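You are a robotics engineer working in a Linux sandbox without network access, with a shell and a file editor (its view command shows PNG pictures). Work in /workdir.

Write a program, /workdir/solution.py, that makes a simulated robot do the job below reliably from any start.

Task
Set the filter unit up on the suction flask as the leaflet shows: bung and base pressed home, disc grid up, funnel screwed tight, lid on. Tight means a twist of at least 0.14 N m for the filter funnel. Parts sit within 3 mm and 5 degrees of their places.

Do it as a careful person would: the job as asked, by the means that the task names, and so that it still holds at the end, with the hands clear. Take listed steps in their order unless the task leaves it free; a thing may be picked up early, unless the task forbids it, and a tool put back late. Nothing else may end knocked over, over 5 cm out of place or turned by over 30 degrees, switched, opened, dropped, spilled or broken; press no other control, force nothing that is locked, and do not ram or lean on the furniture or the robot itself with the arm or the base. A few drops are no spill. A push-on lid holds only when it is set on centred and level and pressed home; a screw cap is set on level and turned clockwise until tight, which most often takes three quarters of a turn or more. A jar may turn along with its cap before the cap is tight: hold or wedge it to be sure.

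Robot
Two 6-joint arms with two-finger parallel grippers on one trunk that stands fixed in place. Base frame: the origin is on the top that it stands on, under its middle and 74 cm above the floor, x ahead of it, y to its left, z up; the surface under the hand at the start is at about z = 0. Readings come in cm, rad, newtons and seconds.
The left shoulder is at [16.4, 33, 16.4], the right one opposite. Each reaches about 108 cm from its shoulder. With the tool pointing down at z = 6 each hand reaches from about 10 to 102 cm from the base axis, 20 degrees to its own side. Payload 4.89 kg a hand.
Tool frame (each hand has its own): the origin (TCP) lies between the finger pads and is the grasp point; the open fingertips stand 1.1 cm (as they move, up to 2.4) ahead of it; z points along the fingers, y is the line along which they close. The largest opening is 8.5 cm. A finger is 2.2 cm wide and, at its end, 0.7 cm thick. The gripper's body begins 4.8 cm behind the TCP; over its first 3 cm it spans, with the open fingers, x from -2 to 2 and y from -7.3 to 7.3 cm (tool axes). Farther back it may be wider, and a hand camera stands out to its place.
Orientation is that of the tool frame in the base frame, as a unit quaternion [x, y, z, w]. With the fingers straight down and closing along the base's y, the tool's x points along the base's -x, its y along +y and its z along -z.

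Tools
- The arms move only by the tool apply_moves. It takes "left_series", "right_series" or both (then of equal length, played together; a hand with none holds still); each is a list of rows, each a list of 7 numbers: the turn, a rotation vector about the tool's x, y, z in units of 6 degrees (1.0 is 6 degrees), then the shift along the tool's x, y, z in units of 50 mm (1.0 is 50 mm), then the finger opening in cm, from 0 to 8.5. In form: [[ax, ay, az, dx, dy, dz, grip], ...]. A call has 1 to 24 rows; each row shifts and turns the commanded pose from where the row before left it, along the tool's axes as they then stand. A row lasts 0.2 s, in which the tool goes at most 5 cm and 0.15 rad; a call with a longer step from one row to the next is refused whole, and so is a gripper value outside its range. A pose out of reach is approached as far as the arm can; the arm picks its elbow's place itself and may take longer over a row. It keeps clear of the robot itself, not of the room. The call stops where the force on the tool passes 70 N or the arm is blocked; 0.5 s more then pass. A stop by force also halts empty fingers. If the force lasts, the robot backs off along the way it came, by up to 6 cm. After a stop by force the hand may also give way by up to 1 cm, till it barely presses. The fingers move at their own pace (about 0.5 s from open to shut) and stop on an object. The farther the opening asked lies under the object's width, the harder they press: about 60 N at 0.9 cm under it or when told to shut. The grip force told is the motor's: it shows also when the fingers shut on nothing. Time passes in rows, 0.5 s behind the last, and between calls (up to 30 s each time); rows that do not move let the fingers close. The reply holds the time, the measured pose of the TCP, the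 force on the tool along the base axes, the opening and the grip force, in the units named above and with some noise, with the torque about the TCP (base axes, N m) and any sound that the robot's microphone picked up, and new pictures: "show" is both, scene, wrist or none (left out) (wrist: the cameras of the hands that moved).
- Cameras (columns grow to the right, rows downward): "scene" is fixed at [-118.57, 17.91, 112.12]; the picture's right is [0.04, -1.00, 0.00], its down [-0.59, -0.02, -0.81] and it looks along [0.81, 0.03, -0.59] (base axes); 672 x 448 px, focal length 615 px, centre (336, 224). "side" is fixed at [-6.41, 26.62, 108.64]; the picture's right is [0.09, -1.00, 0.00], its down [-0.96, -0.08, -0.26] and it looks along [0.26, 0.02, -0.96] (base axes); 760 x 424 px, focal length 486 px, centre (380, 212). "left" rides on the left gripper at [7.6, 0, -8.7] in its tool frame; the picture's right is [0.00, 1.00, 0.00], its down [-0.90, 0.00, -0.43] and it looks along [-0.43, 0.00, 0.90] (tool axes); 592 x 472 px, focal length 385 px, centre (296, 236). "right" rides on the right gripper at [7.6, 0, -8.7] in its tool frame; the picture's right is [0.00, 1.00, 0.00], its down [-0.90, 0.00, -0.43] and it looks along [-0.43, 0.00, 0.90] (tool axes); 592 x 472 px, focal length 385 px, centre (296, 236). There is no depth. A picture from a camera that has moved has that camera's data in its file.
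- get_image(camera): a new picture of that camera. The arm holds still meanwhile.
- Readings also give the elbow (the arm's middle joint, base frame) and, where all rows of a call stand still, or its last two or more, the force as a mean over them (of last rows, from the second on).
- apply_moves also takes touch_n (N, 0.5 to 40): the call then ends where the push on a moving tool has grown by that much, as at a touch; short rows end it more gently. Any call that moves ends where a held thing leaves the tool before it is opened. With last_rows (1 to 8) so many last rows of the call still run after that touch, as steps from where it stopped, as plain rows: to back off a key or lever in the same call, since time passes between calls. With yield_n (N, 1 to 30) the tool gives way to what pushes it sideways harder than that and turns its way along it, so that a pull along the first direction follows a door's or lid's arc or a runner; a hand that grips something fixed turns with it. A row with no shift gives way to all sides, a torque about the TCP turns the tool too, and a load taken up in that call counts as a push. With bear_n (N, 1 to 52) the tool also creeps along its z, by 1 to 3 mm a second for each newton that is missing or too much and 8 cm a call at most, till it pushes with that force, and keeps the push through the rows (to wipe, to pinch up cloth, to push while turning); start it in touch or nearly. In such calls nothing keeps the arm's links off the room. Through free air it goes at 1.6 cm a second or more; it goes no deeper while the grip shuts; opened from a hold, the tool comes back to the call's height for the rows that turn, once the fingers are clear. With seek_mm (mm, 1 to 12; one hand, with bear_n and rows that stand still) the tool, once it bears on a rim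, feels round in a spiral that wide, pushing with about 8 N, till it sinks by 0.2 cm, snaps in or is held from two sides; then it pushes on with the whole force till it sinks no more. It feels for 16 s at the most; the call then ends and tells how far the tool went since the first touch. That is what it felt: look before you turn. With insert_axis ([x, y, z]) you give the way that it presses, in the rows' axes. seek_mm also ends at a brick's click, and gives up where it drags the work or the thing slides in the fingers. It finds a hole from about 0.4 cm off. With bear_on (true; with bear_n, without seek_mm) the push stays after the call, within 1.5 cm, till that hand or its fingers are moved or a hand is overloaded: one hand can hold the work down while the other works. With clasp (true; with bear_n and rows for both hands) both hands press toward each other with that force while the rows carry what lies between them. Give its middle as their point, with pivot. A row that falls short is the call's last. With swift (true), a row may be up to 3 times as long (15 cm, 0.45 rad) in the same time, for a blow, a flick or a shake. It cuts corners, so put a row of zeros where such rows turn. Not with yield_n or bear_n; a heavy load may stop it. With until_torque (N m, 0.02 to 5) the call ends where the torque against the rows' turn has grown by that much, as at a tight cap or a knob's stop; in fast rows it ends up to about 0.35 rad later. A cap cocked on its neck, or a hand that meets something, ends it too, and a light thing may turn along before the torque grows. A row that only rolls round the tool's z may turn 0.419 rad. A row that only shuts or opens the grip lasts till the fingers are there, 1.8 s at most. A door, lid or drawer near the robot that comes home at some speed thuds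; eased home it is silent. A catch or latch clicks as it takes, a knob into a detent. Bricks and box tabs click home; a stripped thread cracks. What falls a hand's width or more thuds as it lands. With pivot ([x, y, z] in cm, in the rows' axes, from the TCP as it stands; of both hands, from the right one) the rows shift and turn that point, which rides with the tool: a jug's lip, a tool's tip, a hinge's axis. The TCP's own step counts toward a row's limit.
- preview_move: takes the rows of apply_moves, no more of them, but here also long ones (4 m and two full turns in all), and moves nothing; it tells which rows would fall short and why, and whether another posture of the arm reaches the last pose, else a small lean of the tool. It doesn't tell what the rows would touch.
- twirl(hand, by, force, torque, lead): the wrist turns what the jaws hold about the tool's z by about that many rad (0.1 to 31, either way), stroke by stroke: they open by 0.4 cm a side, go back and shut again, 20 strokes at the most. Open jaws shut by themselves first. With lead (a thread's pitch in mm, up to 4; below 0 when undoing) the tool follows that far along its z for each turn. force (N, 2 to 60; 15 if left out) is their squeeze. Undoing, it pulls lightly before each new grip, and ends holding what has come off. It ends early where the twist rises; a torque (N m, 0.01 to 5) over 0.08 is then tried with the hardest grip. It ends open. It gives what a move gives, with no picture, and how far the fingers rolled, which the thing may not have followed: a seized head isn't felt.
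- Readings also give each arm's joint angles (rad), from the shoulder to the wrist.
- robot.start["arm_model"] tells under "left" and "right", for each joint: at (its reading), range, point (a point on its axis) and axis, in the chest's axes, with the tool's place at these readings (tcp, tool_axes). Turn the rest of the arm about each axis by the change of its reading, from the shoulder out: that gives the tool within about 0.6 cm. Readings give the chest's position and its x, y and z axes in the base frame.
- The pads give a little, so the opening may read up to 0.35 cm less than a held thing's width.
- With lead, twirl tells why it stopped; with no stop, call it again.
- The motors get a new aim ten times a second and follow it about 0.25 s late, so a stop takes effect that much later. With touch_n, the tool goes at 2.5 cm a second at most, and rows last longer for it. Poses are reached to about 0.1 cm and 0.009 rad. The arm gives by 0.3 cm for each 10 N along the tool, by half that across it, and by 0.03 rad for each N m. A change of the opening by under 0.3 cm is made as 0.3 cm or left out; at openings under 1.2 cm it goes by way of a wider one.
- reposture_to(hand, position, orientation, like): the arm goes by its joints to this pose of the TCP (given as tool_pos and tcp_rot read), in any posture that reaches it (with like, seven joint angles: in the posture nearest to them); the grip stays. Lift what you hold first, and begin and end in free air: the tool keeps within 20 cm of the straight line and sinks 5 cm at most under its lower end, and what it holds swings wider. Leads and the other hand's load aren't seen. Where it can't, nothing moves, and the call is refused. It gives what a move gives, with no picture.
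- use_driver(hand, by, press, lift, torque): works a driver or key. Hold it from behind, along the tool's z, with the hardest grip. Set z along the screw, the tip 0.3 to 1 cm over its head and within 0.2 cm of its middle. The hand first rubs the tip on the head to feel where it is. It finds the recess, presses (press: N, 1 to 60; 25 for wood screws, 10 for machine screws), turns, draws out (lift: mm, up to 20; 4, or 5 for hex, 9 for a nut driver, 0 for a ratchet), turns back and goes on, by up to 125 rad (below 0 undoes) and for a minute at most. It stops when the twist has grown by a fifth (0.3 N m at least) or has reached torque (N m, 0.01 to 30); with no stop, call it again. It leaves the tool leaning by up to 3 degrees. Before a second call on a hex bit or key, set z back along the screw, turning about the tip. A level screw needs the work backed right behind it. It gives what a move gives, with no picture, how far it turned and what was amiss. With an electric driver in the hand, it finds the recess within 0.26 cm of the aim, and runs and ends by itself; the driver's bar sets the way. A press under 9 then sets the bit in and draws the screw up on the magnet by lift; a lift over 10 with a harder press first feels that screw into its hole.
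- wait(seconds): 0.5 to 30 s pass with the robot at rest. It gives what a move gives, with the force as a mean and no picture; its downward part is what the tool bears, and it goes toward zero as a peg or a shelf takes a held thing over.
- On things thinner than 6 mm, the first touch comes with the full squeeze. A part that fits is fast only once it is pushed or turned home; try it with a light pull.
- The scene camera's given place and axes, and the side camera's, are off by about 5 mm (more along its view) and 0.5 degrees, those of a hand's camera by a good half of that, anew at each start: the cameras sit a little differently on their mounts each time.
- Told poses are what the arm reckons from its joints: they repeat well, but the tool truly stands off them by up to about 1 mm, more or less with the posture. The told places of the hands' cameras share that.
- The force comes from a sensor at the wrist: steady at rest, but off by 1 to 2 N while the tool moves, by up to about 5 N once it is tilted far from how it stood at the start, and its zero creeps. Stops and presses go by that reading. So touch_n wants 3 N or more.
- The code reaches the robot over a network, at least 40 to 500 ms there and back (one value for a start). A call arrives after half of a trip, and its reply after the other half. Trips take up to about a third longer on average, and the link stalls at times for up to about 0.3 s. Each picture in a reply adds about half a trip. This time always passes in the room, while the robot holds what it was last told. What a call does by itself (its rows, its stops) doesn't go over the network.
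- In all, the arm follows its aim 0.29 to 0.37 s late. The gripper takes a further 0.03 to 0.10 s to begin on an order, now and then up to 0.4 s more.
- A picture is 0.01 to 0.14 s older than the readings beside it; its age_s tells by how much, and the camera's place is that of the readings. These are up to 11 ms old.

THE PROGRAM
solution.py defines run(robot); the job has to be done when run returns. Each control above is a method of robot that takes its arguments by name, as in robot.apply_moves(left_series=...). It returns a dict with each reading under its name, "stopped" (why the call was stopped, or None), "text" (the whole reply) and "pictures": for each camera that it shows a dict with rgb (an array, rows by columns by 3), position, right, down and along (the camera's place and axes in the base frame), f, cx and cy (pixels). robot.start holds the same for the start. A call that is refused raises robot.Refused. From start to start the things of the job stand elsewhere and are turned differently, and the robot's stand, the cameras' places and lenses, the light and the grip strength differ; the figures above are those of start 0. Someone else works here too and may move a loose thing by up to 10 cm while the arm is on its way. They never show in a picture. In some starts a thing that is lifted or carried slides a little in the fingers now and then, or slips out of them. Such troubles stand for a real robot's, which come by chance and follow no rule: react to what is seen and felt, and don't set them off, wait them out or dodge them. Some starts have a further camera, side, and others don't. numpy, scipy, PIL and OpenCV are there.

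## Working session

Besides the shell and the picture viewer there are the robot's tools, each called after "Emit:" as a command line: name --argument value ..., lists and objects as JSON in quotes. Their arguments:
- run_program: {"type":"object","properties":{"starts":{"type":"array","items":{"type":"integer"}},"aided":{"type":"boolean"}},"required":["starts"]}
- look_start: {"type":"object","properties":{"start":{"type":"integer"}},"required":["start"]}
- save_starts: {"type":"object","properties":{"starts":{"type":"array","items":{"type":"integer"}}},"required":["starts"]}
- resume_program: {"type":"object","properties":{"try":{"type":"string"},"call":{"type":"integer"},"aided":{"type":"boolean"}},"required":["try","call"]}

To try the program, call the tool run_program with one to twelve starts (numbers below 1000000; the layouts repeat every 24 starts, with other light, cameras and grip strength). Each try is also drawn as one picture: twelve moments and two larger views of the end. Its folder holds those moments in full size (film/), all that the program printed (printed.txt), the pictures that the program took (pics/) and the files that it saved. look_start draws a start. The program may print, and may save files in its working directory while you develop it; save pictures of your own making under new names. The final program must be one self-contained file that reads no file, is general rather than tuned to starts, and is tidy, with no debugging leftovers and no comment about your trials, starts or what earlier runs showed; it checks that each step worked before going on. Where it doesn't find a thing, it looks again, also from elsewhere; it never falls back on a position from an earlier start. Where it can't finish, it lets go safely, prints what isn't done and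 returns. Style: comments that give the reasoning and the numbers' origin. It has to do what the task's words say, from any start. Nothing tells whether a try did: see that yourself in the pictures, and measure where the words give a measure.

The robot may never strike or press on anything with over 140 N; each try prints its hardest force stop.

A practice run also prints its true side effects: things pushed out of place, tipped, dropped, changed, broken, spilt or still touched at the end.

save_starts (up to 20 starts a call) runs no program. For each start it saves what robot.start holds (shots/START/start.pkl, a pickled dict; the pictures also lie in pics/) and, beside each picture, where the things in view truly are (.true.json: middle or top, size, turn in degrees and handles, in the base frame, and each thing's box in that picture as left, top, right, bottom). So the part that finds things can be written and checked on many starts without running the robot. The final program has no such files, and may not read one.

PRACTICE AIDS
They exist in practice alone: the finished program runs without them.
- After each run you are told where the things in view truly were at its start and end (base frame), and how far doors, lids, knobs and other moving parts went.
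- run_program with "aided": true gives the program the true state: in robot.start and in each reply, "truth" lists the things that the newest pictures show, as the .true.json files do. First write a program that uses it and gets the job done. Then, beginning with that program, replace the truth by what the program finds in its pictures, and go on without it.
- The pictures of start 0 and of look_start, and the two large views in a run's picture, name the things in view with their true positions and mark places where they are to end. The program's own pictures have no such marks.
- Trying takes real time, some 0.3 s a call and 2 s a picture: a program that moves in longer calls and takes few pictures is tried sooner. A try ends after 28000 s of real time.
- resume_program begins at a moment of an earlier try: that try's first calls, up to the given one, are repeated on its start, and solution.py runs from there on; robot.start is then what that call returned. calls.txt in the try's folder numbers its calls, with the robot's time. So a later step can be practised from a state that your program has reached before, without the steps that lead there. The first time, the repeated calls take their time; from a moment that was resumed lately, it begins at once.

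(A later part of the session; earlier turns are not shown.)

```bash
cd /workdir; cat src/90_job.py
```

```text
# ---------------------------------------------------------------------------
# The job.
# ---------------------------------------------------------------------------

SQUEEZE = 0.7       # the opening asked lies this far under a part's width: 35 to 50 N
TOUCH = 4.0         # N: just over what the force sensor is off by while the tool moves
PRESS = 50.0        # N: push fits take up to 45
TIGHT = 0.22        # N m: the 0.14 asked for, with a margin for the sensor's noise
THREAD = 3 * np.pi  # the funnel's thread takes a turn and a half


class Groping:
    """Where to try next for a seat that is narrower than the eye is sure.

    It is likeliest at the aim, more in doubt along the line of sight than
    across it, and unlikely wherever a try has met the rim.
    """

    OFFSETS = np.dstack([*np.mgrid[-0.6:0.6:49j, -0.6:0.6:49j], np.zeros((49, 49))])

    def __init__(self, sight, slack):
        self.slack = slack
        self.chance = (1 + (norm(self.OFFSETS) ** 2 - 0.5 * (self.OFFSETS @ sight) ** 2) / 0.2 ** 2) ** -2.5

    def best(self):
        return self.OFFSETS.reshape(-1, 3)[np.argmax(ndimage.gaussian_filter(self.chance, 2))]

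    def missed(self, offset):
        self.chance *= 1 - 0.9 * np.exp(-(norm(self.OFFSETS - offset) / self.slack) ** 4)


class Job:
    def __init__(self, robot):
        self.place = Workplace(robot)
        self.rig = self.place.rig
        self.troubles = (Setback, robot.Refused)
        self.failures = []      # tool poses at which something went wrong
        self.engaged = {}       # for a hand whose fingers are at a part: the hold
        self.screwed = 0.0      # how far the funnel was turned since it was set on

    # Finding a part

    def find(self, hand, part, near):
        """Looks closely at a resting part. Gives the view, or None if it or another has moved."""
        place = self.place
        view = place.look_at(hand, apply(place.poses[part], 0.7 * part.height * Z), 26.0, near)
        others = [other for other, pose in place.poses.items() if other not in (part, *place.stack)
                  and norm(pose[:3, 3] - view.eye) < 40 and place.in_sight(view, other.middle(pose))]
        moved = [other for other in (part, *others) if not place.confirm(other, [view], 0.4)]
        for other in moved:
            place.lose(other)
        for other in moved:
            if not place.spot(other, [view], 14):
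                self.locate(other)
        return None if moved else view

    def locate(self, part):
        """Finds a lost part: on the stack if it was lost over that, and else on the bench."""
        place = self.place
        if (part not in place.stack and place.last_seen[part][2] > 10
                and norm(flat(place.last_seen[part] - place.last_seen[FLASK])) < 12):
            place.note(part, shift(flat(place.last_seen[FLASK]) + SEATS[part].loose * Z))
            if self.inspect(part, self.look_at_seat(part)):
                return
        place.search(part)

    def planner(self, part):
        place = self.place
        if FLASK not in place.poses:
            self.locate(SEATS[part].carrier)
        if part not in place.poses and not place.load:
            self.locate(part)
        return Planner(place, part, self.failures)

    # Taking it

    def approach(self, part):
        """Brings a hand before the part, open and lined up with it."""
        place = self.place
        for _ in range(4):
            planner = self.planner(part)
            ways = planner.grasps()
            if not ways:
                place.lose(part)        # a new search also maps its surroundings afresh
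                raise Setback("no hand can take it where it lies")
            hand = ways[0].hand
            place.park(OTHER[hand], planner.work)
            if self.find(hand, part, ways[0].joints):
                way = self.go_to([way for way in ways if way.hand == hand])
                if place.confirm(part, [place.look(hand)], 0.2):
                    return way
        raise Setback("it is not where it was seen")

    def go_to(self, ways):
        """Travels to the beginning of one of the ways, all of one hand, and gives that one."""
        hand = ways[0].hand
        if hand not in self.place.load:
            ways = [way for way in ways if way.hold.width == ways[0].hold.width]
            self.rig.set_grip(hand, ways[0].hold.width + PLAY)
        return ways[self.place.travel(hand, [way.joints for way in ways])]

    def grip(self, way, part):
        """From the stand-off straight in, and shut."""
        rig, hand, goal = self.rig, way.hand, self.place.poses[part] @ way.tool
        rig.straight(hand, goal @ shift(-STAND_OFF * Z))
        self.engaged[hand] = way.hold
        blocked = rig.feel(hand, goal[:3, 3] - rig.pose(hand)[:3, 3], 0.3, 1.5 * TOUCH)
        if not blocked:
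            rig.set_grip(hand, way.hold.width - SQUEEZE)
        if blocked or not self.grips(hand, way.hold):
            self.failures.append(goal)
            raise Setback("the fingers did not get hold of it")

    def grips(self, hand, hold):
        """The pads give by up to 0.35 cm; empty fingers reach the opening that was asked."""
        return -0.55 < self.rig.opening(hand) - hold.width < 0.3

    def let_go(self, hand):
        self.rig.set_grip(hand, self.engaged.pop(hand).width + PLAY)
        self.place.load.pop(hand, None)
        self.rig.straight(hand, self.rig.pose(hand) @ shift(-STAND_OFF * Z), 1.0)

    def pick_up(self, part):
        place, rig = self.place, self.rig
        way = self.approach(part)
        self.grip(way, part)
        pose = place.poses.pop(part)
        place.load[way.hand] = part, way.hold
        rig.snaps, self.screwed = 0, 0.0
        rig.straight(way.hand, shift(lift_of(part, pose) * Z) @ rig.pose(way.hand), 0.7)

    def check_hold(self, hand):
        """Measures how the part sits in the fingers, and takes that for the hold. Gives the view."""
        place, view = self.place, self.rig.look(hand)
        part, hold = place.load[hand]
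        # Flat pads leave it free to slide between them and to swing round the line they close along.
        fit = refit(part.solid, view.tool @ inv(hold.tool), view.tool @ shift(hold.contact),
                    [0.1, 0.03, 0.1, 0.01, 0.02, 0.01], [0.5, 0.03, 0.5, 0.01, 0.15, 0.01], [view],
                    [(other.solid, place.poses[other]) for other in place.stack if other in place.poses])
        if not self.grips(hand, hold) or fit.support < 0.25:
            raise Setback("it does not sit in the fingers")
        hold = copy.copy(hold)
        hold.tool = inv(fit.pose) @ view.tool
        place.load[hand] = part, hold
        view.held = place.carried(hand, view.tool)
        return view

    def held_pose(self, hand):
        return self.rig.pose(hand) @ inv(self.place.load[hand][1].tool)

    # Setting it down

    def deliver(self, hand, part):
        """Sets the held part on its seat if this hold allows, and else where it can be taken anew."""
        for _ in range(3):
            planner = self.planner(part)
            planner.parked[OTHER[hand]] = self.rig.joints(OTHER[hand])
            self.check_hold(hand)
            hold = self.place.load[hand][1]
            ways = planner.seatings(hand, hold) if hold.cost is not None else []
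            if not ways:
                return self.lay_down(hand, planner, planner.detours[1])
            first = self.find(hand, SEATS[part].carrier, ways[0].joints)
            if first:
                self.go_to(ways)
                return self.set_on(hand, part, first)
            self.place.park(OTHER[hand], [self.place.last_seen[FLASK]])
        raise Setback("the flask is not where it was seen")

    def lay_down(self, hand, planner, layings=()):
        """Lays the held part on the bench: in the cheapest of the layings, or else wherever it can."""
        place = self.place
        part, hold = place.load[hand]
        layings = [*layings, *((99.0, rest, rest) for _, rest in planner.layings())]
        options = sorted(((onward + way.cost, way, rest) for onward, released, rest in layings
                          for way in planner.ways(hand, hold, shift(0.2 * Z) @ released, HOVER, True, 12)[:1]),
                         key=lambda option: option[0])
        rest = options[place.travel(hand, [way.joints for _, way, _ in options])][2]
        if not self.rig.feel(hand, -(HOVER + 1.2) * Z, 0.1, TOUCH):
            place.top[within(10, rest[:3, 3])] = 0
            raise Setback("there is no bench under it")
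        place.note(part, rest)
        self.let_go(hand)

    def seat_of(self, part):
        return flat(self.place.last_seen[FLASK]) + SEATS[part].rim * Z

    def line_up(self, hand, foot):
        """Brings the held part upright, with its foot at that point."""
        goal = frame(foot, Z, self.held_pose(hand)[:3, 0]) @ self.place.load[hand][1].tool
        self.rig.straight(hand, goal, 0.7)

    def lift_to(self, hand, height):
        self.rig.straight(hand, shift((height - self.held_pose(hand)[2, 3]) * Z) @ self.rig.pose(hand), 0.7)

    def take_aim(self, hand, part, earlier):
        """Measures the held part and its seat in one picture, where the camera's errors cancel."""
        view = self.check_hold(hand)
        if not all(self.place.confirm(SEATS[part].carrier, views, 0.12) for views in ([view], [*earlier, view])):
            raise Setback("the flask is not where it was seen")
        return view

    def set_on(self, hand, part, view):
        """Lines the part up by eye, and lets it down till it is felt to have gone in."""
        rig, seat = self.rig, SEATS[part]
        self.check_hold(hand)
        for gap in (1.6, 0.9):
            self.line_up(hand, self.seat_of(part) + gap * Z)
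            view = self.take_aim(hand, part, [view])
        groping = Groping(unit(self.seat_of(part) - view.eye), seat.slack)
        # Sliding round on the rim would rock the light flask, so the part is lifted for each try.
        for attempt in range(1, 31):
            # The joints lag by about 1 mm in the way they last went: the aim is set on the way down.
            for gap in (0.7, 0.5, 0.3):
                self.line_up(hand, self.seat_of(part) + groping.best() + gap * Z)
            touched = rig.feel(hand, (seat.home - 0.7 - self.held_pose(hand)[2, 3]) * Z, 0.1, TOUCH)
            if self.held_pose(hand)[2, 3] < seat.entered:
                self.check_hold(hand)       # the hand also goes deep if the part slides up in it
            if not touched:
                break
            if self.held_pose(hand)[2, 3] < seat.entered:
                self.place.note(part, self.held_pose(hand))
                return self.let_go(hand)
            groping.missed(flat(self.held_pose(hand)[:3, 3] - self.seat_of(part)))
            self.lift_to(hand, seat.rim + 0.9)
            if attempt % 4 == 0:
                self.take_aim(hand, part, [])       # the tries may have nudged the flask
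        self.failures.append(rig.pose(hand))
        raise Setback("it did not go into its seat")

    # Making it fast

    def over(self, part, hold):
        """The ways from above to a part that sits on the stack, for the hand that has the most."""
        planner = self.planner(part)
        pose = shift(self.place.poses[part][:3, 3])
        ways = max((planner.ways(hand, hold, pose, HOVER, False) for hand in HANDS),
                   key=lambda ways: len(ways) - 3 * ways[0].cost if ways else -99)
        if not ways:
            raise Setback("no hand gets at it from above")
        self.place.park(OTHER[ways[0].hand], planner.work)
        return ways

    def press_home(self, part):
        place, rig, seat = self.place, self.rig, SEATS[part]
        # The fingertips bear on the bung beside its hole, and on the floor of the base's recess.
        face = {BUNG: 2.7, BASE: 7.8}[part]
        way = self.go_to(self.over(part, Hold(1.2 - PLAY, face)))
        hand = way.hand
        self.expect_seated(part, [place.look(hand)])
        rig.straight(hand, shift(apply(place.poses[part], face * Z) + (1.2 - face) * Z) @ way.tool, 1.0)
        self.engaged[hand] = way.hold
        if not rig.feel(hand, -2.2 * Z, 0.1, TOUCH):
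            raise Setback("it is not under the fingers")
        # It goes home by a mere millimetre, so the snap is the surer sign.
        for force in (PRESS, PRESS + 2):
            rig.rest(hand, 10, bear_n=force)
            rig.rest(hand, 6, bear_n=3.0)
            if rig.snaps:
                break
        proud = rig.pose(hand)[2, 3] - fingertip(rig.opening(hand)) - face - seat.home
        self.let_go(hand)
        if proud > (0.3 if rig.snaps else 0.15):
            raise Setback(f"it still stands {10 * proud:.0f} mm proud")

    def screw_tight(self, part):
        """Turns the funnel clockwise, stroke by stroke, till it has twice withstood the twist."""
        place, rig = self.place, self.rig
        ways = sorted(self.over(part, Hold(5.4, part.height, 2.6)), key=lambda way: way.joints[5])
        # The longest run of neighbouring ways is the arc through which the hand can roll.
        breaks = np.flatnonzero(np.diff([way.joints[5] for way in ways]) > 0.3) + 1
        arc = [ways[k] for k in max(np.split(np.arange(len(ways)), breaks), key=len)]
        hand, sweep = arc[0].hand, arc[-1].joints[5] - arc[0].joints[5]
        if sweep < 0.5:
            raise Setback("no hand has room to turn it")
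        way = self.go_to([arc[0] if hand == "right" else arc[-1]])
        self.expect_seated(part, [place.look(hand)])
        place.note(part, shift(flat(apply(place.poses[part], 6 * Z)) + SEATS[part].loose * Z))
        self.grip(way, part)
        rows, withstood, most = int(sweep / (18 * DEG)) + 1, False, self.screwed + 2 * THREAD
        while self.screwed < most:
            # Pushing down wedges the stack against the bench; harder, once that is found to turn along.
            roll, push = rig.joints(hand)[5], 25.0 if self.screwed < THREAD + 2 else PRESS
            stopped = rig.send(hand, [np.eye(4)] * 3 + [turn(sweep / rows * Z)] * rows,
                               bear_n=push, until_torque=TIGHT)
            stroke = abs(rig.joints(hand)[5] - roll)
            self.screwed += stroke
            rig.rest(hand, 6, bear_n=1.0)
            if stopped and "torque" not in stopped:
                raise Setback(stopped)
            if stopped and withstood and stroke < 1.2:
                return self.let_go(hand)
            withstood = bool(stopped)
            rig.set_grip(hand, way.hold.width + PLAY)
            rig.send(hand, [turn(-stroke / rows * Z)] * rows + [np.eye(4)])
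            rig.set_grip(hand, way.hold.width - SQUEEZE)
        raise Setback("it does not come tight")

    # Checking

    def look_at_seat(self, part):
        """Two views of the stack's top from different sides, or one where there is no more room."""
        point, views = self.seat_of(part), []
        hand = min(HANDS, key=lambda hand: norm(self.rig.pose(hand)[:3, 3] - point))
        views.append(self.place.look_at(hand, point, 22.0))
        if next(self.place.viewpoints(hand, point, 22.0, self.rig.joints(hand), views), None) is not None:
            views.append(self.place.look_at(hand, point, 22.0, earlier=views))
        return views

    def inspect(self, part, views):
        """Measures how a part sits on the stack. Tells whether it shows there at all."""
        place, before = self.place, self.place.poses[part]
        # One view alone tells little of the height.
        sunk = 0.1 if len(views) == 1 else 0.3
        fit = refit(part.solid, before, shift(part.middle(before)), [0.15, 0.15, sunk / 2, 0.03, 0.03, 0],
                    [0.6, 0.6, sunk, 0.1, 0.1, 0], views, place.neighbours(part))
        if merit(part, fit) < 0.8 * CONVINCING[part]:
            place.lose(part)
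            return False
        place.note(part, fit.pose)
        return True

    def seated(self, part):
        pose, seat = self.place.poses.get(part), SEATS[part]
        return (pose is not None and angle(pose[:3, 2], Z) < 4 * DEG
                and norm(flat(pose[:3, 3] - self.seat_of(part))) < 1.0
                and seat.home - 1 < pose[2, 3] < seat.entered + 0.1)

    def expect_seated(self, part, views):
        if not (self.inspect(part, views) and self.seated(part)):
            if not self.place.confirm(SEATS[part].carrier, views, 0.4):
                self.place.lose(FLASK)
            raise Setback("it does not sit upright in its seat")

    # The whole

    def mount(self, part):
        place = self.place
        if place.top is None:
            place.look_round()
        for _ in range(10):
            if place.load:
                self.deliver(*place.load, part)
            elif part not in place.poses:
                self.planner(part)
            elif not self.seated(part):
                self.pick_up(part)
        if not self.seated(part):
            raise Setback("it did not get to its seat")
        if part in (BUNG, BASE):
            self.press_home(part)
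        elif part is FUNNEL:
            self.screw_tight(part)
        else:
            self.expect_seated(part, self.look_at_seat(part))
        place.stack.append(part)
        place.note(part, place.poses[part])

    def recover(self):
        """After a setback: gets the hands free of the work, and notes what has left the fingers."""
        place, rig = self.place, self.rig
        for hand in list(self.engaged):
            rig.rest(hand, 3)
            if hand not in place.load:
                self.let_go(hand)
                continue
            (part, hold), pose = place.load[hand], self.held_pose(hand)
            place.last_seen[part] = part.middle(pose)
            offset = pose[:3, 3] - self.seat_of(part)
            at_seat = norm(flat(offset)) < 3 and offset[2] < HOVER - 0.5
            if self.grips(hand, hold):
                if at_seat:
                    self.lift_to(hand, SEATS[part].rim + HOVER)
            elif at_seat or part.middle(pose)[2] < 8:
                self.let_go(hand)
            else:
                del place.load[hand], self.engaged[hand]

    def persevere(self, part):
        """Tells whether the part could be mounted, in a few goes."""
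        for _ in range(8):
            try:
                self.recover()
                self.mount(part)
                return True
            except self.troubles as trouble:
                print(f"Trouble with the {part.name}: {trouble}.")
                self.place.berth += 2.0 * isinstance(trouble, Blocked)
        return False

    def withdraw(self):
        """Puts down whatever is still held, and takes both hands clear."""
        place = self.place
        with contextlib.suppress(*self.troubles):
            self.recover()
            for hand, (part, _) in list(place.load.items()):
                self.lay_down(hand, Planner(place, part, self.failures))
        for hand in HANDS:
            with contextlib.suppress(*self.troubles):
                if hand in place.load:
                    self.rig.feel(hand, -self.rig.pose(hand)[2, 3] * Z, 0.2, TOUCH)
                    self.let_go(hand)
                place.park(hand, [place.last_seen.get(FLASK, np.zeros(3))])

    def run(self):
        done = list(itertools.takewhile(self.persevere, SEATS))
        self.withdraw()
        if len(done) < len(SEATS):
            print("Not done:", ", ".join(part.name for part in SEATS if part not in done))
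        else:
            print("The filter unit is set up.")


def run(robot):
    Job(robot).run()
```

```bash
cd /workdir; cat src/40_view.py src/54_find.py
```

```text
# ---------------------------------------------------------------------------
# Pictures, and the map of the bench that is made from them.
# ---------------------------------------------------------------------------

# A hand camera in its tool frame, as the robot's description gives it.
CAMERA = frame([7.6, 0, -8.7], [-0.4316, 0, 0.902], Y)


class View:
    """A picture with its camera, and the robot's own balls, which hide a part of it."""

    def __init__(self, name, rgb, told, focal, centre, balls):
        self.name, self.focal, self.centre, self.balls = name, focal, centre, balls
        self.rgb, self.shape = rgb, rgb.shape[:2]
        self.told = told
        self.pose = told        # until the error of the camera's mount is known
        self.held = []          # the (solid, pose) of what the hand carries before its camera

    def edges(self):
        return Edges(self)

    def colours(self):
        return colour_masks(self)

    @property
    def eye(self):
        return self.pose[:3, 3]

    @property
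    def tool(self):
        """Where the tool was that carries the camera."""
        return self.told @ inv(CAMERA)

    def project(self, points):
        local = (points - self.eye) @ self.pose[:3, :3]
        return self.centre + self.focal * local[..., :2] / np.maximum(local[..., 2:], 1e-3)

    def rays(self, pixels):
        local = (np.asarray(pixels) - self.centre) / self.focal
        return local @ self.pose[:3, :2].T + self.pose[:3, 2]

    def at_height(self, pixels, height):
        rays = self.rays(pixels)
        return self.eye + rays * ((height - self.eye[2]) / rays[..., 2])[..., None]

    def homography(self, height):
        """From x and y on a level plane to pixels."""
        lens = np.diag([self.focal, self.focal, 1.0])
        lens[:2, 2] = self.centre
        return lens @ self.pose[:3, :3].T @ np.c_[X, Y, height * Z - self.eye]

    def inside(self, pixels, border=3):
        return np.all((pixels >= border) & (pixels <= np.array(self.shape[::-1]) - 1 - border), -1)

    def shows(self, points, border=3):
        """Which points lie in the picture with no part of the robot before them."""
        shown = self.inside(self.project(points), border)
        shown[shown] = ~behind_balls(self.eye, points[shown], self.balls)
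        return shown

    def hidden(self, points, things):
        """Which points lie behind any of some (solid, pose) pairs."""
        hidden = np.zeros(len(points), bool)
        for solid, pose in things:
            hidden |= solid.hides(apply(inv(pose), points), apply(inv(pose), self.eye))
        return hidden

    def robot_mask(self):
        mask = np.zeros(self.shape, np.uint8)
        ring = np.array([heading(a) for a in circle(16)])
        for ball in self.balls:
            if (ball[:3] - self.eye) @ self.pose[:3, 2] > ball[3]:
                rim = apply(frame(ball[:3], ball[:3] - self.eye), 1.1 * ball[3] * ring)
                cv2.fillPoly(mask, [np.clip(self.project(rim), -9999, 9999).astype(np.int32)], 1)
        return cv2.dilate(mask, np.ones((9, 9), np.uint8)) > 0

    def grey(self):
        return self.rgb.astype(np.float32).mean(2)


def behind_balls(eye, points, balls):
    rays, offsets = unit(points - eye), balls[:, :3] - eye
    along = rays @ offsets.T
    chord = balls[:, 3] ** 2 - norm(offsets) ** 2 + along ** 2
    return np.any((chord > 0) & (along > 0) & (along < norm(points - eye)[:, None]), 1)


def sample(image, pixels):
    """The image's values at pixels given as (rows, columns, 2)."""
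    return cv2.remap(image, pixels.astype(np.float32), None, cv2.INTER_LINEAR,
                     borderMode=cv2.BORDER_REPLICATE)


def detail(view):
    """The picture's fine pattern, its local energy, and the energy of mere grain."""
    grey = np.log(view.grey() + 12)
    pattern = cv2.GaussianBlur(grey, (0, 0), 0.9) - cv2.GaussianBlur(grey, (0, 0), 2.5)
    energy = cv2.blur(pattern * pattern, (7, 7))
    return pattern, energy, np.percentile(energy, 30)


def stereo(views):
    """Points on edges and print, from pictures taken a few cm apart.

    The others are laid over the first by way of level planes, from the floor
    up; a pixel takes the height at which they agree, if that height is unique.
    Also gives, for every second pixel, the greatest height that it may have.
    """
    first = views[0]
    own, energy, grain = detail(first)
    top = first.eye[2]
    heights = top - 1 / np.linspace(1 / (top + 85), 1 / (top - 33), 110)
    others = [(view, detail(view)[0] * ~view.robot_mask()) for view in views[1:]]
    cost = np.zeros((len(heights),) + own[::2, ::2].shape, np.float32)
    for k, height in enumerate(heights):
        for view, image in others:
            warp = view.homography(height) @ inv(first.homography(height))
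            laid = cv2.warpPerspective(image, warp, first.shape[::-1],
                                       flags=cv2.INTER_LINEAR | cv2.WARP_INVERSE_MAP)
            mismatch = cv2.blur((own - laid) ** 2, (7, 7))
            mismatch /= energy + cv2.blur(laid * laid, (7, 7)) + grain
            cost[k] += mismatch[::2, ::2] / len(others)
    index = np.arange(len(heights))[:, None, None]
    best, least = cost.argmin(0), cost.min(0)
    ceiling = np.where(least < 0.35, heights[np.max(index * (cost < least + 0.1), 0)], 99.0)
    rival = np.where(np.abs(index - best) > 4, cost, 9).min(0)
    rows, columns = np.nonzero((least < 0.15) & (rival > 2 * least + 0.12) & (best > 0)
                               & (best < len(heights) - 1)
                               & ((energy > 8 * grain) & ~first.robot_mask())[::2, ::2])
    k = best[rows, columns]
    before, at, after = (cost[k + d, rows, columns] for d in (-1, 0, 1))
    fine = k + 0.5 * (before - after) / (before - 2 * at + after + 1e-6)
    points = first.at_height(2.0 * np.c_[columns, rows], np.interp(fine, index.ravel(), heights))
    # Farther off than a metre, the error in depth passes a cell of the map.
    points = points[(points[:, 2] > 1.2) & (norm(points - first.eye) < 100)]
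    on_robot = norm(points[:, None] - first.balls[:, :3]) < first.balls[:, 3] + 1.8
    return points[~on_robot.any(1)], ceiling


PLACES = np.dstack([*np.indices(GRID_SIZE[:2]), np.zeros(GRID_SIZE[:2])]) + GRID_LOW
# From just under a shoulder's housing to just over a standing leaflet.
LEVELS = np.arange(9.0, 28.0, 2.0)
VOXELS = (PLACES[:, :, None] + LEVELS[:, None] * Z).astype(np.float32)


def within(radius, point):
    """The map's cells round a point."""
    return norm(PLACES[..., :2] - point[:2]) < radius


class BenchMap:
    """What stands on the bench, as heights.

    Stereo alone misses too much. So the space that the arms sweep counts as
    occupied until a picture has looked through it, onto something plain or
    onto something that is measured to lie farther on.
    """

    def __init__(self, balls):
        self.points, self.rays = np.zeros((0, 3)), np.zeros((0, 3))
        self.doubt = np.ones(VOXELS.shape[:3], bool)
        self.tries = np.zeros(VOXELS.shape[:3], int)
        self.flask_found = False
        self.heights = self.field = None
        # Nothing else is where the robot starts, nor in the rim that its mask always hides.
        for ball in balls[balls[:, 2] < LEVELS[-1]]:
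            self.doubt[within(ball[3] + 2.5, ball)] = False

    def look_through(self, view, ceiling=99.0):
        _, energy, grain = detail(view)
        robot = view.robot_mask()[::2, ::2]
        ceiling = np.where((energy[::2, ::2] > 6 * grain) & ~robot, ceiling, 0.0)
        ceiling = ndimage.grey_dilation(ceiling, 5)     # allows for the error in the camera's pose
        pixels = view.project(VOXELS[self.doubt])
        inside = view.inside(pixels, 6)
        columns, rows = (pixels[inside] / 2).astype(int).T
        where = tuple(np.argwhere(self.doubt)[inside].T)
        self.tries[where] += ~robot[rows, columns] & (view.name in HANDS)
        self.doubt[where] = robot[rows, columns] | (LEVELS[where[2]] < ceiling[rows, columns])

    def add(self, views):
        points, ceiling = stereo(views)
        self.points = np.vstack([self.points, points])
        self.rays = np.vstack([self.rays, unit(points - views[0].eye)])
        self.look_through(views[0], ceiling)
        for view in views[1:]:
            self.look_through(view)

    def forget(self, cylinders):
        """Takes out the things that are kept track of by themselves."""
        # Stereo fattens an edge by up to 2 cm, and errs by more along the line of sight.
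        kept = np.all([distance_to_cylinders(self.points + along * self.rays, cylinders) > 2.2
                       for along in (-2, 0, 2, 4)], 0)
        self.points, self.rays = self.points[kept], self.rays[kept]
        self.doubt[self.doubt] = distance_to_cylinders(VOXELS[self.doubt], cylinders) > 4

    def measured(self):
        count = np.zeros(GRID_SIZE)
        np.add.at(count, cells(self.points), 1)
        # A real edge gives a run of points; a mismatch stands alone.
        solid = (count > 0) & (27 * ndimage.uniform_filter(count, 3) > 7.5)
        heights = np.max(solid * np.arange(GRID_SIZE[2]), 2).astype(float)
        return ndimage.grey_closing(heights, 5)     # blank faces between their edges

    def suspect(self, measured):
        """The doubtful voxels that could rest on others: nothing floats, and little overhangs."""
        suspect = self.doubt.copy()
        if self.flask_found:
            # The flask is the one slim thing that is tall enough to matter and hard to measure.
            feet = ndimage.grey_opening(suspect[..., 0], 3) | (measured >= LEVELS[0])
            islands = ndimage.label(ndimage.grey_dilation(feet, 3))[0]
            spans = [0] + [max(islands[box].shape) for box in ndimage.find_objects(islands)]
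            suspect[..., 0] &= np.array(spans)[islands] > 31
        for k in range(1, len(LEVELS)):
            suspect[..., k] &= ndimage.binary_dilation(suspect[..., k - 1], iterations=2)
        return suspect & (LEVELS > measured[..., None])

    def update(self):
        measured = self.measured()
        self.heights = np.maximum(measured, np.max(self.suspect(measured) * LEVELS, 2))
        self.field = distance_field(self.heights)
# ---------------------------------------------------------------------------
# Finding a part on the bench.
# ---------------------------------------------------------------------------

IN_HOLDER = 0.6     # how high the base's foot is when its stem stands in the holder


def colour_masks(view):
    """Where the picture is blue, orange or white; the grey bench gives the camera's cast."""
    logs = np.log(view.edges.smooth + 8)
    red, green, blue = np.moveaxis(logs - np.median(logs - logs[..., 1:2], axis=(0, 1)), 2, 0)
    # White is what is lighter than the bench round about, the dark robot left out.
    bench = (~view.robot_mask() & (np.abs(red - blue) < 0.15)).astype(np.float32)
    around = cv2.blur(green * bench, (181, 181)) / (cv2.blur(bench, (181, 181)) + 1e-6)
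    masks = {"blue": blue - red > 0.45,
             "orange": (red - blue > 0.28) & (red - green < 0.55) & (red > green),
             "white": (green > around + 0.15) & (np.abs(red - blue) < 0.2)}
    return {name: mask.astype(np.float32) for name, mask in masks.items()}


def ring(radius, height, count):
    return np.array([radius * heading(a) + height * Z for a in circle(count)])


def outline_votes(view, places, solid):
    """How well an upright solid's outline lies on edges, at nine spots within each cell."""
    nudges = np.array([[x, y, 0] for x in (-1, 0, 1) for y in (-1, 0, 1)], np.float32) / 3
    votes, offsets = np.zeros((len(places), len(nudges))), flat(view.eye - places)
    # The outline changes only slowly with the distance, and merely turns with the bearing.
    bands = np.rint(norm(offsets) / 6)
    for band in np.unique(bands):
        points, tangents = solid.outline(np.array([6 * band, 0, view.eye[2] - places[0, 2]]))
        some, toward = slice(None, None, len(points) // 45 + 1), unit(offsets[bands == band])
        axes = np.stack([toward, np.cross(Z, toward), Z + 0 * toward], 1)
        points = places[bands == band][:, None] + points[some] @ axes
        along = unit(view.project(points + 0.05 * tangents[some] @ axes) - view.project(points))
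        for k, nudge in enumerate(nudges):
            votes[bands == band, k] = view.edges.agreement(
                view.project(points + nudge), along[..., ::-1] * [1, -1]).mean(1)
    return votes


def colour_votes(view, places, colour):
    """How much more of a colour there is at each place than round about it."""
    inner, outer = (sample(view.colours[colour], view.project(places[:, None] + ring(radius, 0, 12)))
                    for radius in (1.3, 6.0))
    return (inner.mean(1) - outer.mean(1))[:, None]


def likely_spots(views, region, votes, sought, height, least):
    """The peaks of the votes for something at a height, averaged over the views that show it."""
    total, count = np.zeros((*GRID_SIZE[:2], 9)), np.full(GRID_SIZE[:2], 0.5)
    for view in views:
        shown = region.copy()
        shown[region] = covered(view, PLACES[region] + height * Z)
        if shown.any():
            total[shown] += votes(view, PLACES[shown] + height * Z, sought)
            count[shown] += 1
    score = total.max(2) / count
    spots = []
    while score.max() > least and len(spots) < 5:
        around = within(5, PLACES.reshape(-1, 3)[np.argmax(score)])
        spots.append(PLACES[around & (score > 0.8 * score.max())].mean(0))
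        score[around] = 0
    return spots


def barb_showing(pose, views):
    """How plainly the flask's hose barb, a light bar, stands out from its neck in some direction."""
    out = np.array([heading(a) for a in circle(60)])[:, None]
    points = pose[:3, 3] + BARB_HEIGHT * Z + out * np.linspace(2.7, BARB_REACH - 0.4, 5)[:, None]
    total, count = 0, 1
    for view in views:
        aside = 0.9 * unit(np.cross(out, view.eye - points))
        middle, left, right = (np.log(sample(view.edges.smooth, view.project(points + k * aside)).mean(2) + 8)
                               for k in (0, -1, 1))
        shown = view.shows(points)
        total += np.sum(shown * np.clip((middle - np.maximum(left, right)) / 0.12, 0, 1), 1)
        count += shown.sum(1)
    return np.max(total / count)


def painted(part, pose, views):
    """The share of the part's body that shows its colour."""
    if part is FLASK:
        return barb_showing(pose, views)
    if part is DISC:
        # Only its grid face is white.
        points = ring(1.3, part.height, 12)
        facing = [view for view in views if angle(view.eye - pose[:3, 3], pose[:3, 2]) < 1.35]
        if not facing:
            return 1 - max(painted_at(apply(pose, points), colour, views)
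                           for colour in ("blue", "orange", "white"))
        views = facing
    else:
        points = np.vstack([ring(0.35 * (r0 + r1), (z0 + z1) / 2, 8) for (r0, z0), (r1, z1) in part.walls])
    return painted_at(apply(pose, points), part.colour, views)


def painted_at(points, colour, views):
    values = np.concatenate([sample(view.colours[colour], view.project(points)[None])[0][view.shows(points)]
                             for view in views])
    return values.sum() / max(len(values), 1)


def merit(part, fit):
    """How well a fit suits the part in outline and in colour, from 0 to 1."""
    return fit.support * min(1.0, 1.25 * painted(part, fit.pose, fit.views))


def lies(pose):
    return abs(pose[2, 2]) < 0.95


def fit_on_bench(part, guess, views, off, turned, others=(), samples=1500, polish=True):
    """Refines a resting pose that may be off by so many cm and turned by so many rad."""
    about = frame(part.middle(guess), Z, pose_heading(guess))
    spread = [off, off, 0.06, 0, 0.015 * lies(guess), turned * lies(guess)]
    fit = Fit(part.solid, guess, about, spread, views, others, samples, polish)
    fit.merit = merit(part, fit)
    return fit


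def fit_any_rest(part, spot, views):
    """The best fit near a spot, however the part may lie."""
    groups = [[part.resting(spot, tilt * DEG, yaw) for yaw in circle(12 if tilt % 180 else 1)]
              for tilt in part.rests]
    if part is BASE:
        groups.append([shift(flat(spot) + IN_HOLDER * Z)])
    # Colour centres on the base's head and toward the funnel's collar, not on their middles.
    ahead = {BASE: 2.0, FUNNEL: -0.7}.get(part, 0.0)
    fits = []
    for guesses in groups:
        rough = [fit_on_bench(part, shift(-ahead * flat(guess[:3, 2])) @ guess, views[:3], 0.7, 0.15,
                              samples=500, polish=False) for guess in guesses]
        fits += [fit_on_bench(part, fit.pose, views, 0.25, 0.06, samples=300)
                 for fit in sorted(rough, key=lambda fit: -fit.merit)[:2] if fit.merit > 0.1 or not fits]
    return max(fits, key=lambda fit: fit.merit)


def pose_heading(pose):
    return unit(flat(pose[:3, 2])) if lies(pose) else X


def best_views(views, point, heights, most):
    """The few views that show the surroundings of a point nearest and most completely."""
    around = point + ring(3.5, 2, 8)
    worth = [np.mean(covered(view, around) & ~screened(around, view.eye, heights)) ** 2
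             / norm(view.eye - point) for view in views]
    return [views[k] for k in np.argsort(worth)[::-1][:most] if worth[k] > 0.004]


def screened(points, eye, heights):
    """Which of these points have something tall between them and the eye."""
    slope = (eye - points) / (eye[2] - points[..., 2:])
    return np.any([(heights[cells((points + slope * (z - points[..., 2:]))[..., :2])] > z)
                   & (points[..., 2] < z) & (z < eye[2]) for z in range(12, 26, 2)], 0)


def sightings(part, views, region, heights, standing=None):
    """The poses in a region that the part may have, as fits, the likeliest first.

    standing is the height of its foot, where it is known to stand upright.
    """
    spots = []
    # Glass and the disc's grey back have no colour to go by, and much else is white.
    if standing is not None or part.colour in (None, "white"):
        spots += likely_spots(views, region, outline_votes, part.solid, standing or 0.0, 0.08)
    if standing is None and part.colour:
        spots += likely_spots(views, region, colour_votes, part.colour, min(part.height, 3.5), 0.2)
    if standing is None and part is BASE:
        spots += likely_spots(views, region, colour_votes, part.colour, IN_HOLDER + 7.5, 0.6)
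    found = []
    for k, spot in enumerate(spots):
        near = best_views(views, spot + (standing or 0.0) * Z, heights, 4)
        if near and all(norm(spot - earlier) > 1.5 for earlier in spots[:k]):
            found.append(fit_any_rest(part, spot, near) if standing is None
                         else fit_on_bench(part, shift(spot + standing * Z), near, 0.5, 0))
    return sorted(found, key=lambda fit: -fit.merit)
```

```bash
cd /workdir; cat src/50_fit.py src/52_parts.py; ls runs | tail -20
```

```text
# ---------------------------------------------------------------------------
# Fitting the outline of a known shape to the edges in pictures.
# ---------------------------------------------------------------------------

class Solid:
    """A solid of revolution, given in (radius, height).

    rims are the circles that show as edges, walls the lines whose silhouettes
    do, and sections the polygons that can't be seen through.
    """

    GRAIN = 0.02

    def __init__(self, rims, walls, sections):
        self.rims, self.walls = np.array(rims, float), np.array(walls, float)
        self.sections = [np.array(section, float) for section in sections]
        mask = np.zeros((int(27 / self.GRAIN), int(5 / self.GRAIN)), np.uint8)
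        for section in self.sections:
            cv2.fillPoly(mask, [np.rint((section + [0, 1]) / self.GRAIN).astype(np.int32)], 1)
        self.mask = cv2.erode(mask, np.ones((5, 5), np.uint8)) > 0      # no rim hides itself

    @classmethod
    def stacked(cls, solids, heights):
        pairs = [(solid, np.array([0, z])) for solid, z in zip(solids, heights)]
        return cls(np.vstack([s.rims + up for s, up in pairs]),
                   np.vstack([s.walls + up for s, up in pairs]),
                   [section + up for s, up in pairs for section in s.sections])

    def hides(self, points, eye):
        # The steps along each ray begin short, for the thin walls next to a rim.
        ray = points[:, None] + unit(eye - points)[:, None] * np.arange(0.08, 4.6, 0.04)[:, None] ** 2
        rows = np.clip(np.rint((ray[..., 2] + 1) / self.GRAIN), 0, len(self.mask) - 1)
        columns = np.minimum(np.rint(norm(ray[..., :2]) / self.GRAIN), self.mask.shape[1] - 1)
        return self.mask[rows.astype(int), columns.astype(int)].any(1)

    def outline(self, eye):
        """Points on the edges that show from eye, and the edges' directions there."""
        spacing = np.clip(norm(eye) / 70, 0.25, 0.5)
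        points, tangents = [], []
        for r, z in self.rims:
            out = np.array([heading(a) for a in circle(int(2 * np.pi * r / spacing) + 1)])
            points.append(r * out + z * Z)
            tangents.append(np.cross(Z, out))
        for (r0, z0), (r1, z1) in self.walls:
            cosine = (r0 + (r1 - r0) / (z1 - z0) * (eye[2] - z0)) / max(norm(eye[:2]), 1e-3)
            for side in (-1, 1) if abs(cosine) < 0.97 else ():
                out = heading(np.arctan2(eye[1], eye[0]) + side * np.arccos(cosine))
                edge = straight_edge(r0 * out + z0 * Z, r1 * out + z1 * Z, spacing * 0.7)
                points.append(edge[0])
                tangents.append(edge[1])
        points, tangents = np.vstack(points), np.vstack(tangents)
        shown = ~self.hides(points, eye)
        return points[shown], tangents[shown]


def straight_edge(a, b, spacing):
    count = int(norm(b - a) / spacing) + 1
    return a + np.outer((np.arange(count) + 0.5) / count, b - a), np.tile(unit(b - a), (count, 1))


class Fingers:
    """The edges of both pads and their carriers that the hand's own camera sees."""

    # x, then y from the pad's face, then z from the tip.
    EDGES = np.array([[[-1.1, 0, -3.4], [-1.1, 0, -0.6]],
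                      [[-0.6, 0, 0], [0.6, 0, 0]],
                      [[0.92, 0.1, -0.11], [0.92, 0.6, -0.11]],
                      [[1.1, 0.65, -3.6], [1.1, 0.65, -1.0]],
                      [[1.1, 0.135, -3.6], [1.1, 0.135, -0.6]],
                      [[1.1, 0.2, -3.75], [1.1, 0.6, -3.75]]])

    def __init__(self, opening):
        self.tip = np.array([0, opening / 2, fingertip(opening)])

    def outline(self, eye):
        edges = [straight_edge(*(ends + self.tip) * [1, side, 1], 0.05 * np.sqrt(norm(ends[1] - ends[0])))
                 for ends in self.EDGES for side in (-1, 1)]
        return tuple(np.vstack(column) for column in zip(*edges))


class Edges:
    """The edges of one view."""

    def __init__(self, view):
        self.smooth = cv2.GaussianBlur(view.rgb.astype(np.float32), (0, 0), 0.8)
        gx, gy = (cv2.Sobel(self.smooth, -1, *order, scale=1 / 8) for order in ((1, 0), (0, 1)))
        xx, yy, xy = (cv2.GaussianBlur((a * b).sum(2), (0, 0), 1.2)
                      for a, b in ((gx, gx), (gy, gy), (gx, gy)))
        self.grain = np.percentile(xx + yy, 35) + 0.1
        # The gradient's direction at twice its angle, so that its sign drops out.
        self.bearing = np.dstack([xx - yy, 2 * xy]) / (xx + yy + 8 * self.grain)[..., None]

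    def agreement(self, pixels, normals):
        """Near 1 on a clear edge with that normal, 0 on plain ground, -1 across an edge."""
        nx, ny = normals[..., 0], normals[..., 1]
        bearing = sample(self.bearing, pixels)
        return bearing[..., 0] * (nx * nx - ny * ny) + bearing[..., 1] * 2 * nx * ny

    def nearest(self, pixels, normals, reach):
        """How far along each normal the likeliest edge lies, and how clear it is (0 to 1)."""
        steps = np.arange(-2 * reach - 1.5, 2 * reach + 1.6, 0.5)
        across = pixels[:, None] + steps[:, None] * normals[:, None]
        along = (normals[:, ::-1] * [1, -1])[:, None]
        profile = sum(sample(self.smooth, across + t * along) for t in (-2, -1, 0, 1, 2)) / 5
        slope = norm(profile[:, 2:] - profile[:, :-2])
        before, at, after, steps = slope[:, :-2], slope[:, 1:-1], slope[:, 2:], steps[2:-2]
        peak = (at >= before) & (at > after)
        choice = np.argmax(peak * np.sqrt(at) * np.exp(-0.5 * (steps / reach) ** 2), 1)
        before, at, after, peak = (a[np.arange(len(a)), choice] for a in (before, at, after, peak))
        fine = np.clip(0.25 * (before - after) / np.minimum(before - 2 * at + after, -1e-6), -0.3, 0.3)
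        return steps[choice] + fine, peak * at ** 2 / (at ** 2 + 8 * self.grain)


class Fit:
    """The pose of a shape that suits the views best, near a guess.

    spread tells how far the guess may be off: three shifts along the axes of
    the frame about, then three turns round them; 0 holds one fixed. others are
    the (solid, pose) pairs that may hide it. support is the share of the
    outline that lies on edges, and count how many of its points show.
    """

    def __init__(self, shape, guess, about, spread, views, others=(), samples=1500, polish=True):
        self.shape, self.guess, self.about = shape, guess, about
        self.spread, self.views, self.others = np.array(spread, float), views, others
        results = self.search(samples)
        if polish:
            results = [self.refine(start) for start in [np.zeros(6)] + [r[2] for r in results]]
        self.support, self.count, self.offset = max(
            results, key=lambda result: result[0] - 0.003 * np.sum(result[2] ** 2))
        self.pose = self.motion(self.offset) @ guess

    def motion(self, offsets):
        """The moves that offsets stand for; these are counted in spreads."""
        twists = offsets * self.spread
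        local = np.tile(np.eye(4), twists.shape[:-1] + (1, 1))
        local[..., :3, :3] = Rotation.from_rotvec(twists[..., 3:]).as_matrix()
        local[..., :3, 3] = twists[..., :3]
        return self.about @ local @ inv(self.about)

    def outlines(self, offset):
        """For each view: the points that show, their pixels and their normals."""
        pose = self.motion(offset) @ self.guess
        for view in self.views:
            points, tangents = self.shape.outline(apply(inv(pose), view.eye))
            points, tangents = apply(pose, points), tangents @ pose[:3, :3].T
            shown = view.shows(points) & ~view.hidden(points, [*self.others, *view.held])
            if shown.any():
                pixels = view.project(points[shown])
                along = unit(view.project((points + 0.05 * tangents)[shown]) - pixels)
                yield view, points[shown], pixels, along[:, ::-1] * [1, -1]

    @staticmethod
    def moved(view, motions, points):
        return view.project(points @ motions[:, :3, :3].transpose(0, 2, 1) + motions[:, None, :3, 3])

    def search(self, samples):
        """The best few of many random offsets, each with its rough support and count."""
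        offsets = np.random.default_rng(0).uniform(-2, 2, (samples, 6)) * (self.spread > 0)
        motions, score, count = self.motion(offsets), np.zeros(samples), 0
        for view, points, _, normals in self.outlines(np.zeros(6)):
            some = slice(None, None, len(points) // 120 + 1)
            pixels = self.moved(view, motions, points[some])
            score += view.edges.agreement(pixels, normals[some]).mean(1) * len(points)
            count += len(points)
        results = []
        for _ in range(3):
            best = np.argmax(score)
            results.append((score[best] / max(count, 20), count, offsets[best]))
            score[norm(offsets - offsets[best]) < 0.5] = -count
        return results

    def refine(self, offset):
        """Gauss-Newton steps onto the nearest edges, looking less far each time."""
        for reach in (3.0, 2.5, 2.0, 1.5, 1.2, 1.0, 1.0):
            matrix, pull, hits = np.eye(6), -offset, []
            nudges = self.motion(offset + 0.01 * np.eye(6)) @ inv(self.motion(offset))
            for view, points, pixels, normals in self.outlines(offset):
                slopes = np.sum((self.moved(view, nudges, points) - pixels) * normals, 2) / 0.01
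                misses, clear = view.edges.nearest(pixels, normals, reach)
                aligned = view.edges.agreement((pixels + misses[:, None] * normals)[None], normals)[0]
                weights = clear * (aligned > 0) / (1 + (misses / (0.7 * reach)) ** 2) ** 2
                # Neighbouring points err together, so that each counts as good to only 2 px.
                matrix += slopes * weights @ slopes.T / 4
                pull = pull + slopes @ (weights * misses) / 4
                hits += list(np.clip(1.5 * aligned, 0, 1) * clear * (np.abs(misses) < 1.3))
            offset = offset + np.linalg.solve(matrix, pull)
        return sum(hits) / max(len(hits), 20), len(hits), offset


def refit(solid, guess, about, close, wide, views, others):
    """A fit within the close spread, unless one within the wide spread is plainly better."""
    near = Fit(solid, guess, about, close, views, others, 1000)
    far = Fit(solid, guess, about, wide, views, others, 12000)
    return Fit(solid, far.pose, about, close, views, others, 1000) if far.support > near.support + 0.08 else near


def mount_of(views, opening):
    """Where a hand camera truly sits in the frame that it is told to have, by its own fingers."""
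    # The fingers keep their place in the picture, so the mean washes out all else.
    mean = View(views[0].name, np.mean([view.rgb for view in views], 0), CAMERA,
                views[0].focal, views[0].centre, np.zeros((0, 4)))
    fit = Fit(Fingers(opening), np.eye(4), CAMERA, [0.3] * 3 + [0.3 * DEG] * 3, [mean], samples=6000)
    return inv(CAMERA) @ inv(fit.pose) @ CAMERA, fit.support
# ---------------------------------------------------------------------------
# The parts, as measured in close-up pictures. Each stands as it is assembled,
# with its foot at height 0.
# ---------------------------------------------------------------------------

class Part:
    """A part of the unit.

    profile is its outside in (radius, height), and hollow goes on from there
    round the inside. rests are the tilts of its axis, in degrees, at which it
    can lie on the bench: one for each side of its convex hull.
    """

    def __init__(self, name, colour, profile, hollow, rims, rests, opaque=None):
        self.name, self.colour, self.rests = name, colour, rests
        self.profile = np.array(profile, float)
        self.radius, self.height = self.profile.max(0)
        self.walls = [(a, b) for a, b in zip(profile, profile[1:]) if b[1] - a[1] > 0.25]
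        self.solid = Solid(rims, self.walls, [profile + hollow] if opaque is None else opaque)
        self.bulk = Solid([], [], [profile + [(0, self.height), (0, 0)]])    # for what it hides

    def middle(self, pose):
        return apply(pose, self.height / 2 * Z)

    def resting(self, spot, tilt, yaw):
        """Its pose on the bench, with its middle over spot."""
        axis = np.sin(tilt) * heading(yaw) + np.cos(tilt) * Z
        lift = np.max(self.profile @ [np.sin(tilt), -np.cos(tilt)])
        return frame(flat(spot - self.height / 2 * axis) + lift * Z, axis)

    def cylinders(self, pose):
        return [cylinder(apply(pose, z0 * Z), apply(pose, z1 * Z), max(r0, r1))
                for (r0, z0), (r1, z1) in self.walls]


FLASK = Part("flask", None,
             profile=[(4.35, 0), (4.35, 0.2), (4.35, 0.4), (4.35, 0.65), (2.05, 7.4), (2.02, 10.6),
                      (2.12, 10.6), (2.12, 11.0)],
             hollow=[], opaque=[], rests=[0],
             rims=[(4.32, 0.7), (2.12, 11.0), (1.7, 10.9)])
BARB_HEIGHT, BARB_REACH = 8.2, 4.9      # the flask's hose barb
BUNG = Part("bung", "blue",
            profile=[(1.48, 0), (1.76, 1.3), (2.1, 1.3), (2.1, 2.7)],
            hollow=[(0.66, 2.7), (0.48, 2.4), (0.48, 0)], rests=[0, 64.5, 90, 180],
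            rims=[(2.1, 2.7), (0.66, 2.7), (2.1, 1.3), (1.48, 0)])
BASE = Part("base", "orange",
            profile=[(0.37, 0), (0.495, 0.1), (0.495, 4.8), (1.1, 4.8), (1.1, 5.4), (0.85, 5.4), (2.77, 6.0),
                     (2.77, 7.1), (2.45, 7.1), (2.45, 8.2)],
            hollow=[(2.2, 8.2), (2.12, 7.8), (0, 7.8), (0, 0)], rests=[90, 67.5, 105, 180],
            rims=[(2.45, 8.2), (2.2, 8.2), (2.76, 7.1), (2.77, 6.0), (1.1, 5.37), (1.08, 4.8), (0.37, 0)])
DISC = Part("disc", "white",
            profile=[(2.05, 0), (2.05, 0.9)], hollow=[(0, 0.9), (0, 0)], rests=[0, 90, 180],
            rims=[(1.99, 0.88), (2.04, 0)])
FUNNEL = Part("funnel", "orange",
              profile=[(2.88, 0), (2.88, 1.63), (2.41, 2.15), (2.75, 7.8)], hollow=[],
              opaque=[[(2.59, 0), (2.88, 0), (2.88, 1.63), (2.41, 2.15), (1.8, 2.15), (2.5, 1.3)]],
              rests=[91, 0, 180],
              rims=[(2.74, 7.8), (2.88, 0), (2.59, 0), (2.89, 1.63), (2.43, 2.15),
                    (2.57, 4.46), (2.72, 6.7)])     # the last two are its graduation marks
LID = Part("lid", "white",
           profile=[(2.2, 0), (2.4, 0.6), (2.85, 0.6), (2.85, 0.95), (0.79, 1.0), (0.79, 2.5), (0.68, 2.6)],
           hollow=[(0, 2.6), (0, 0)], rests=[0, 142, 180],
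           rims=[(2.85, 0.95), (2.84, 0.6), (0.68, 2.6), (2.2, 0)])
PARTS = [FLASK, BUNG, BASE, DISC, FUNNEL, LID]
022_start17
022_start18
022_start19
022_start20
022_start21
022_start22
022_start23
023_start4
024_start4
025_start4
026_start23
026_start6
027_start23
027_start6
028_start6
029_start6
030_start0
030_start11
030_start13
030_start8
```

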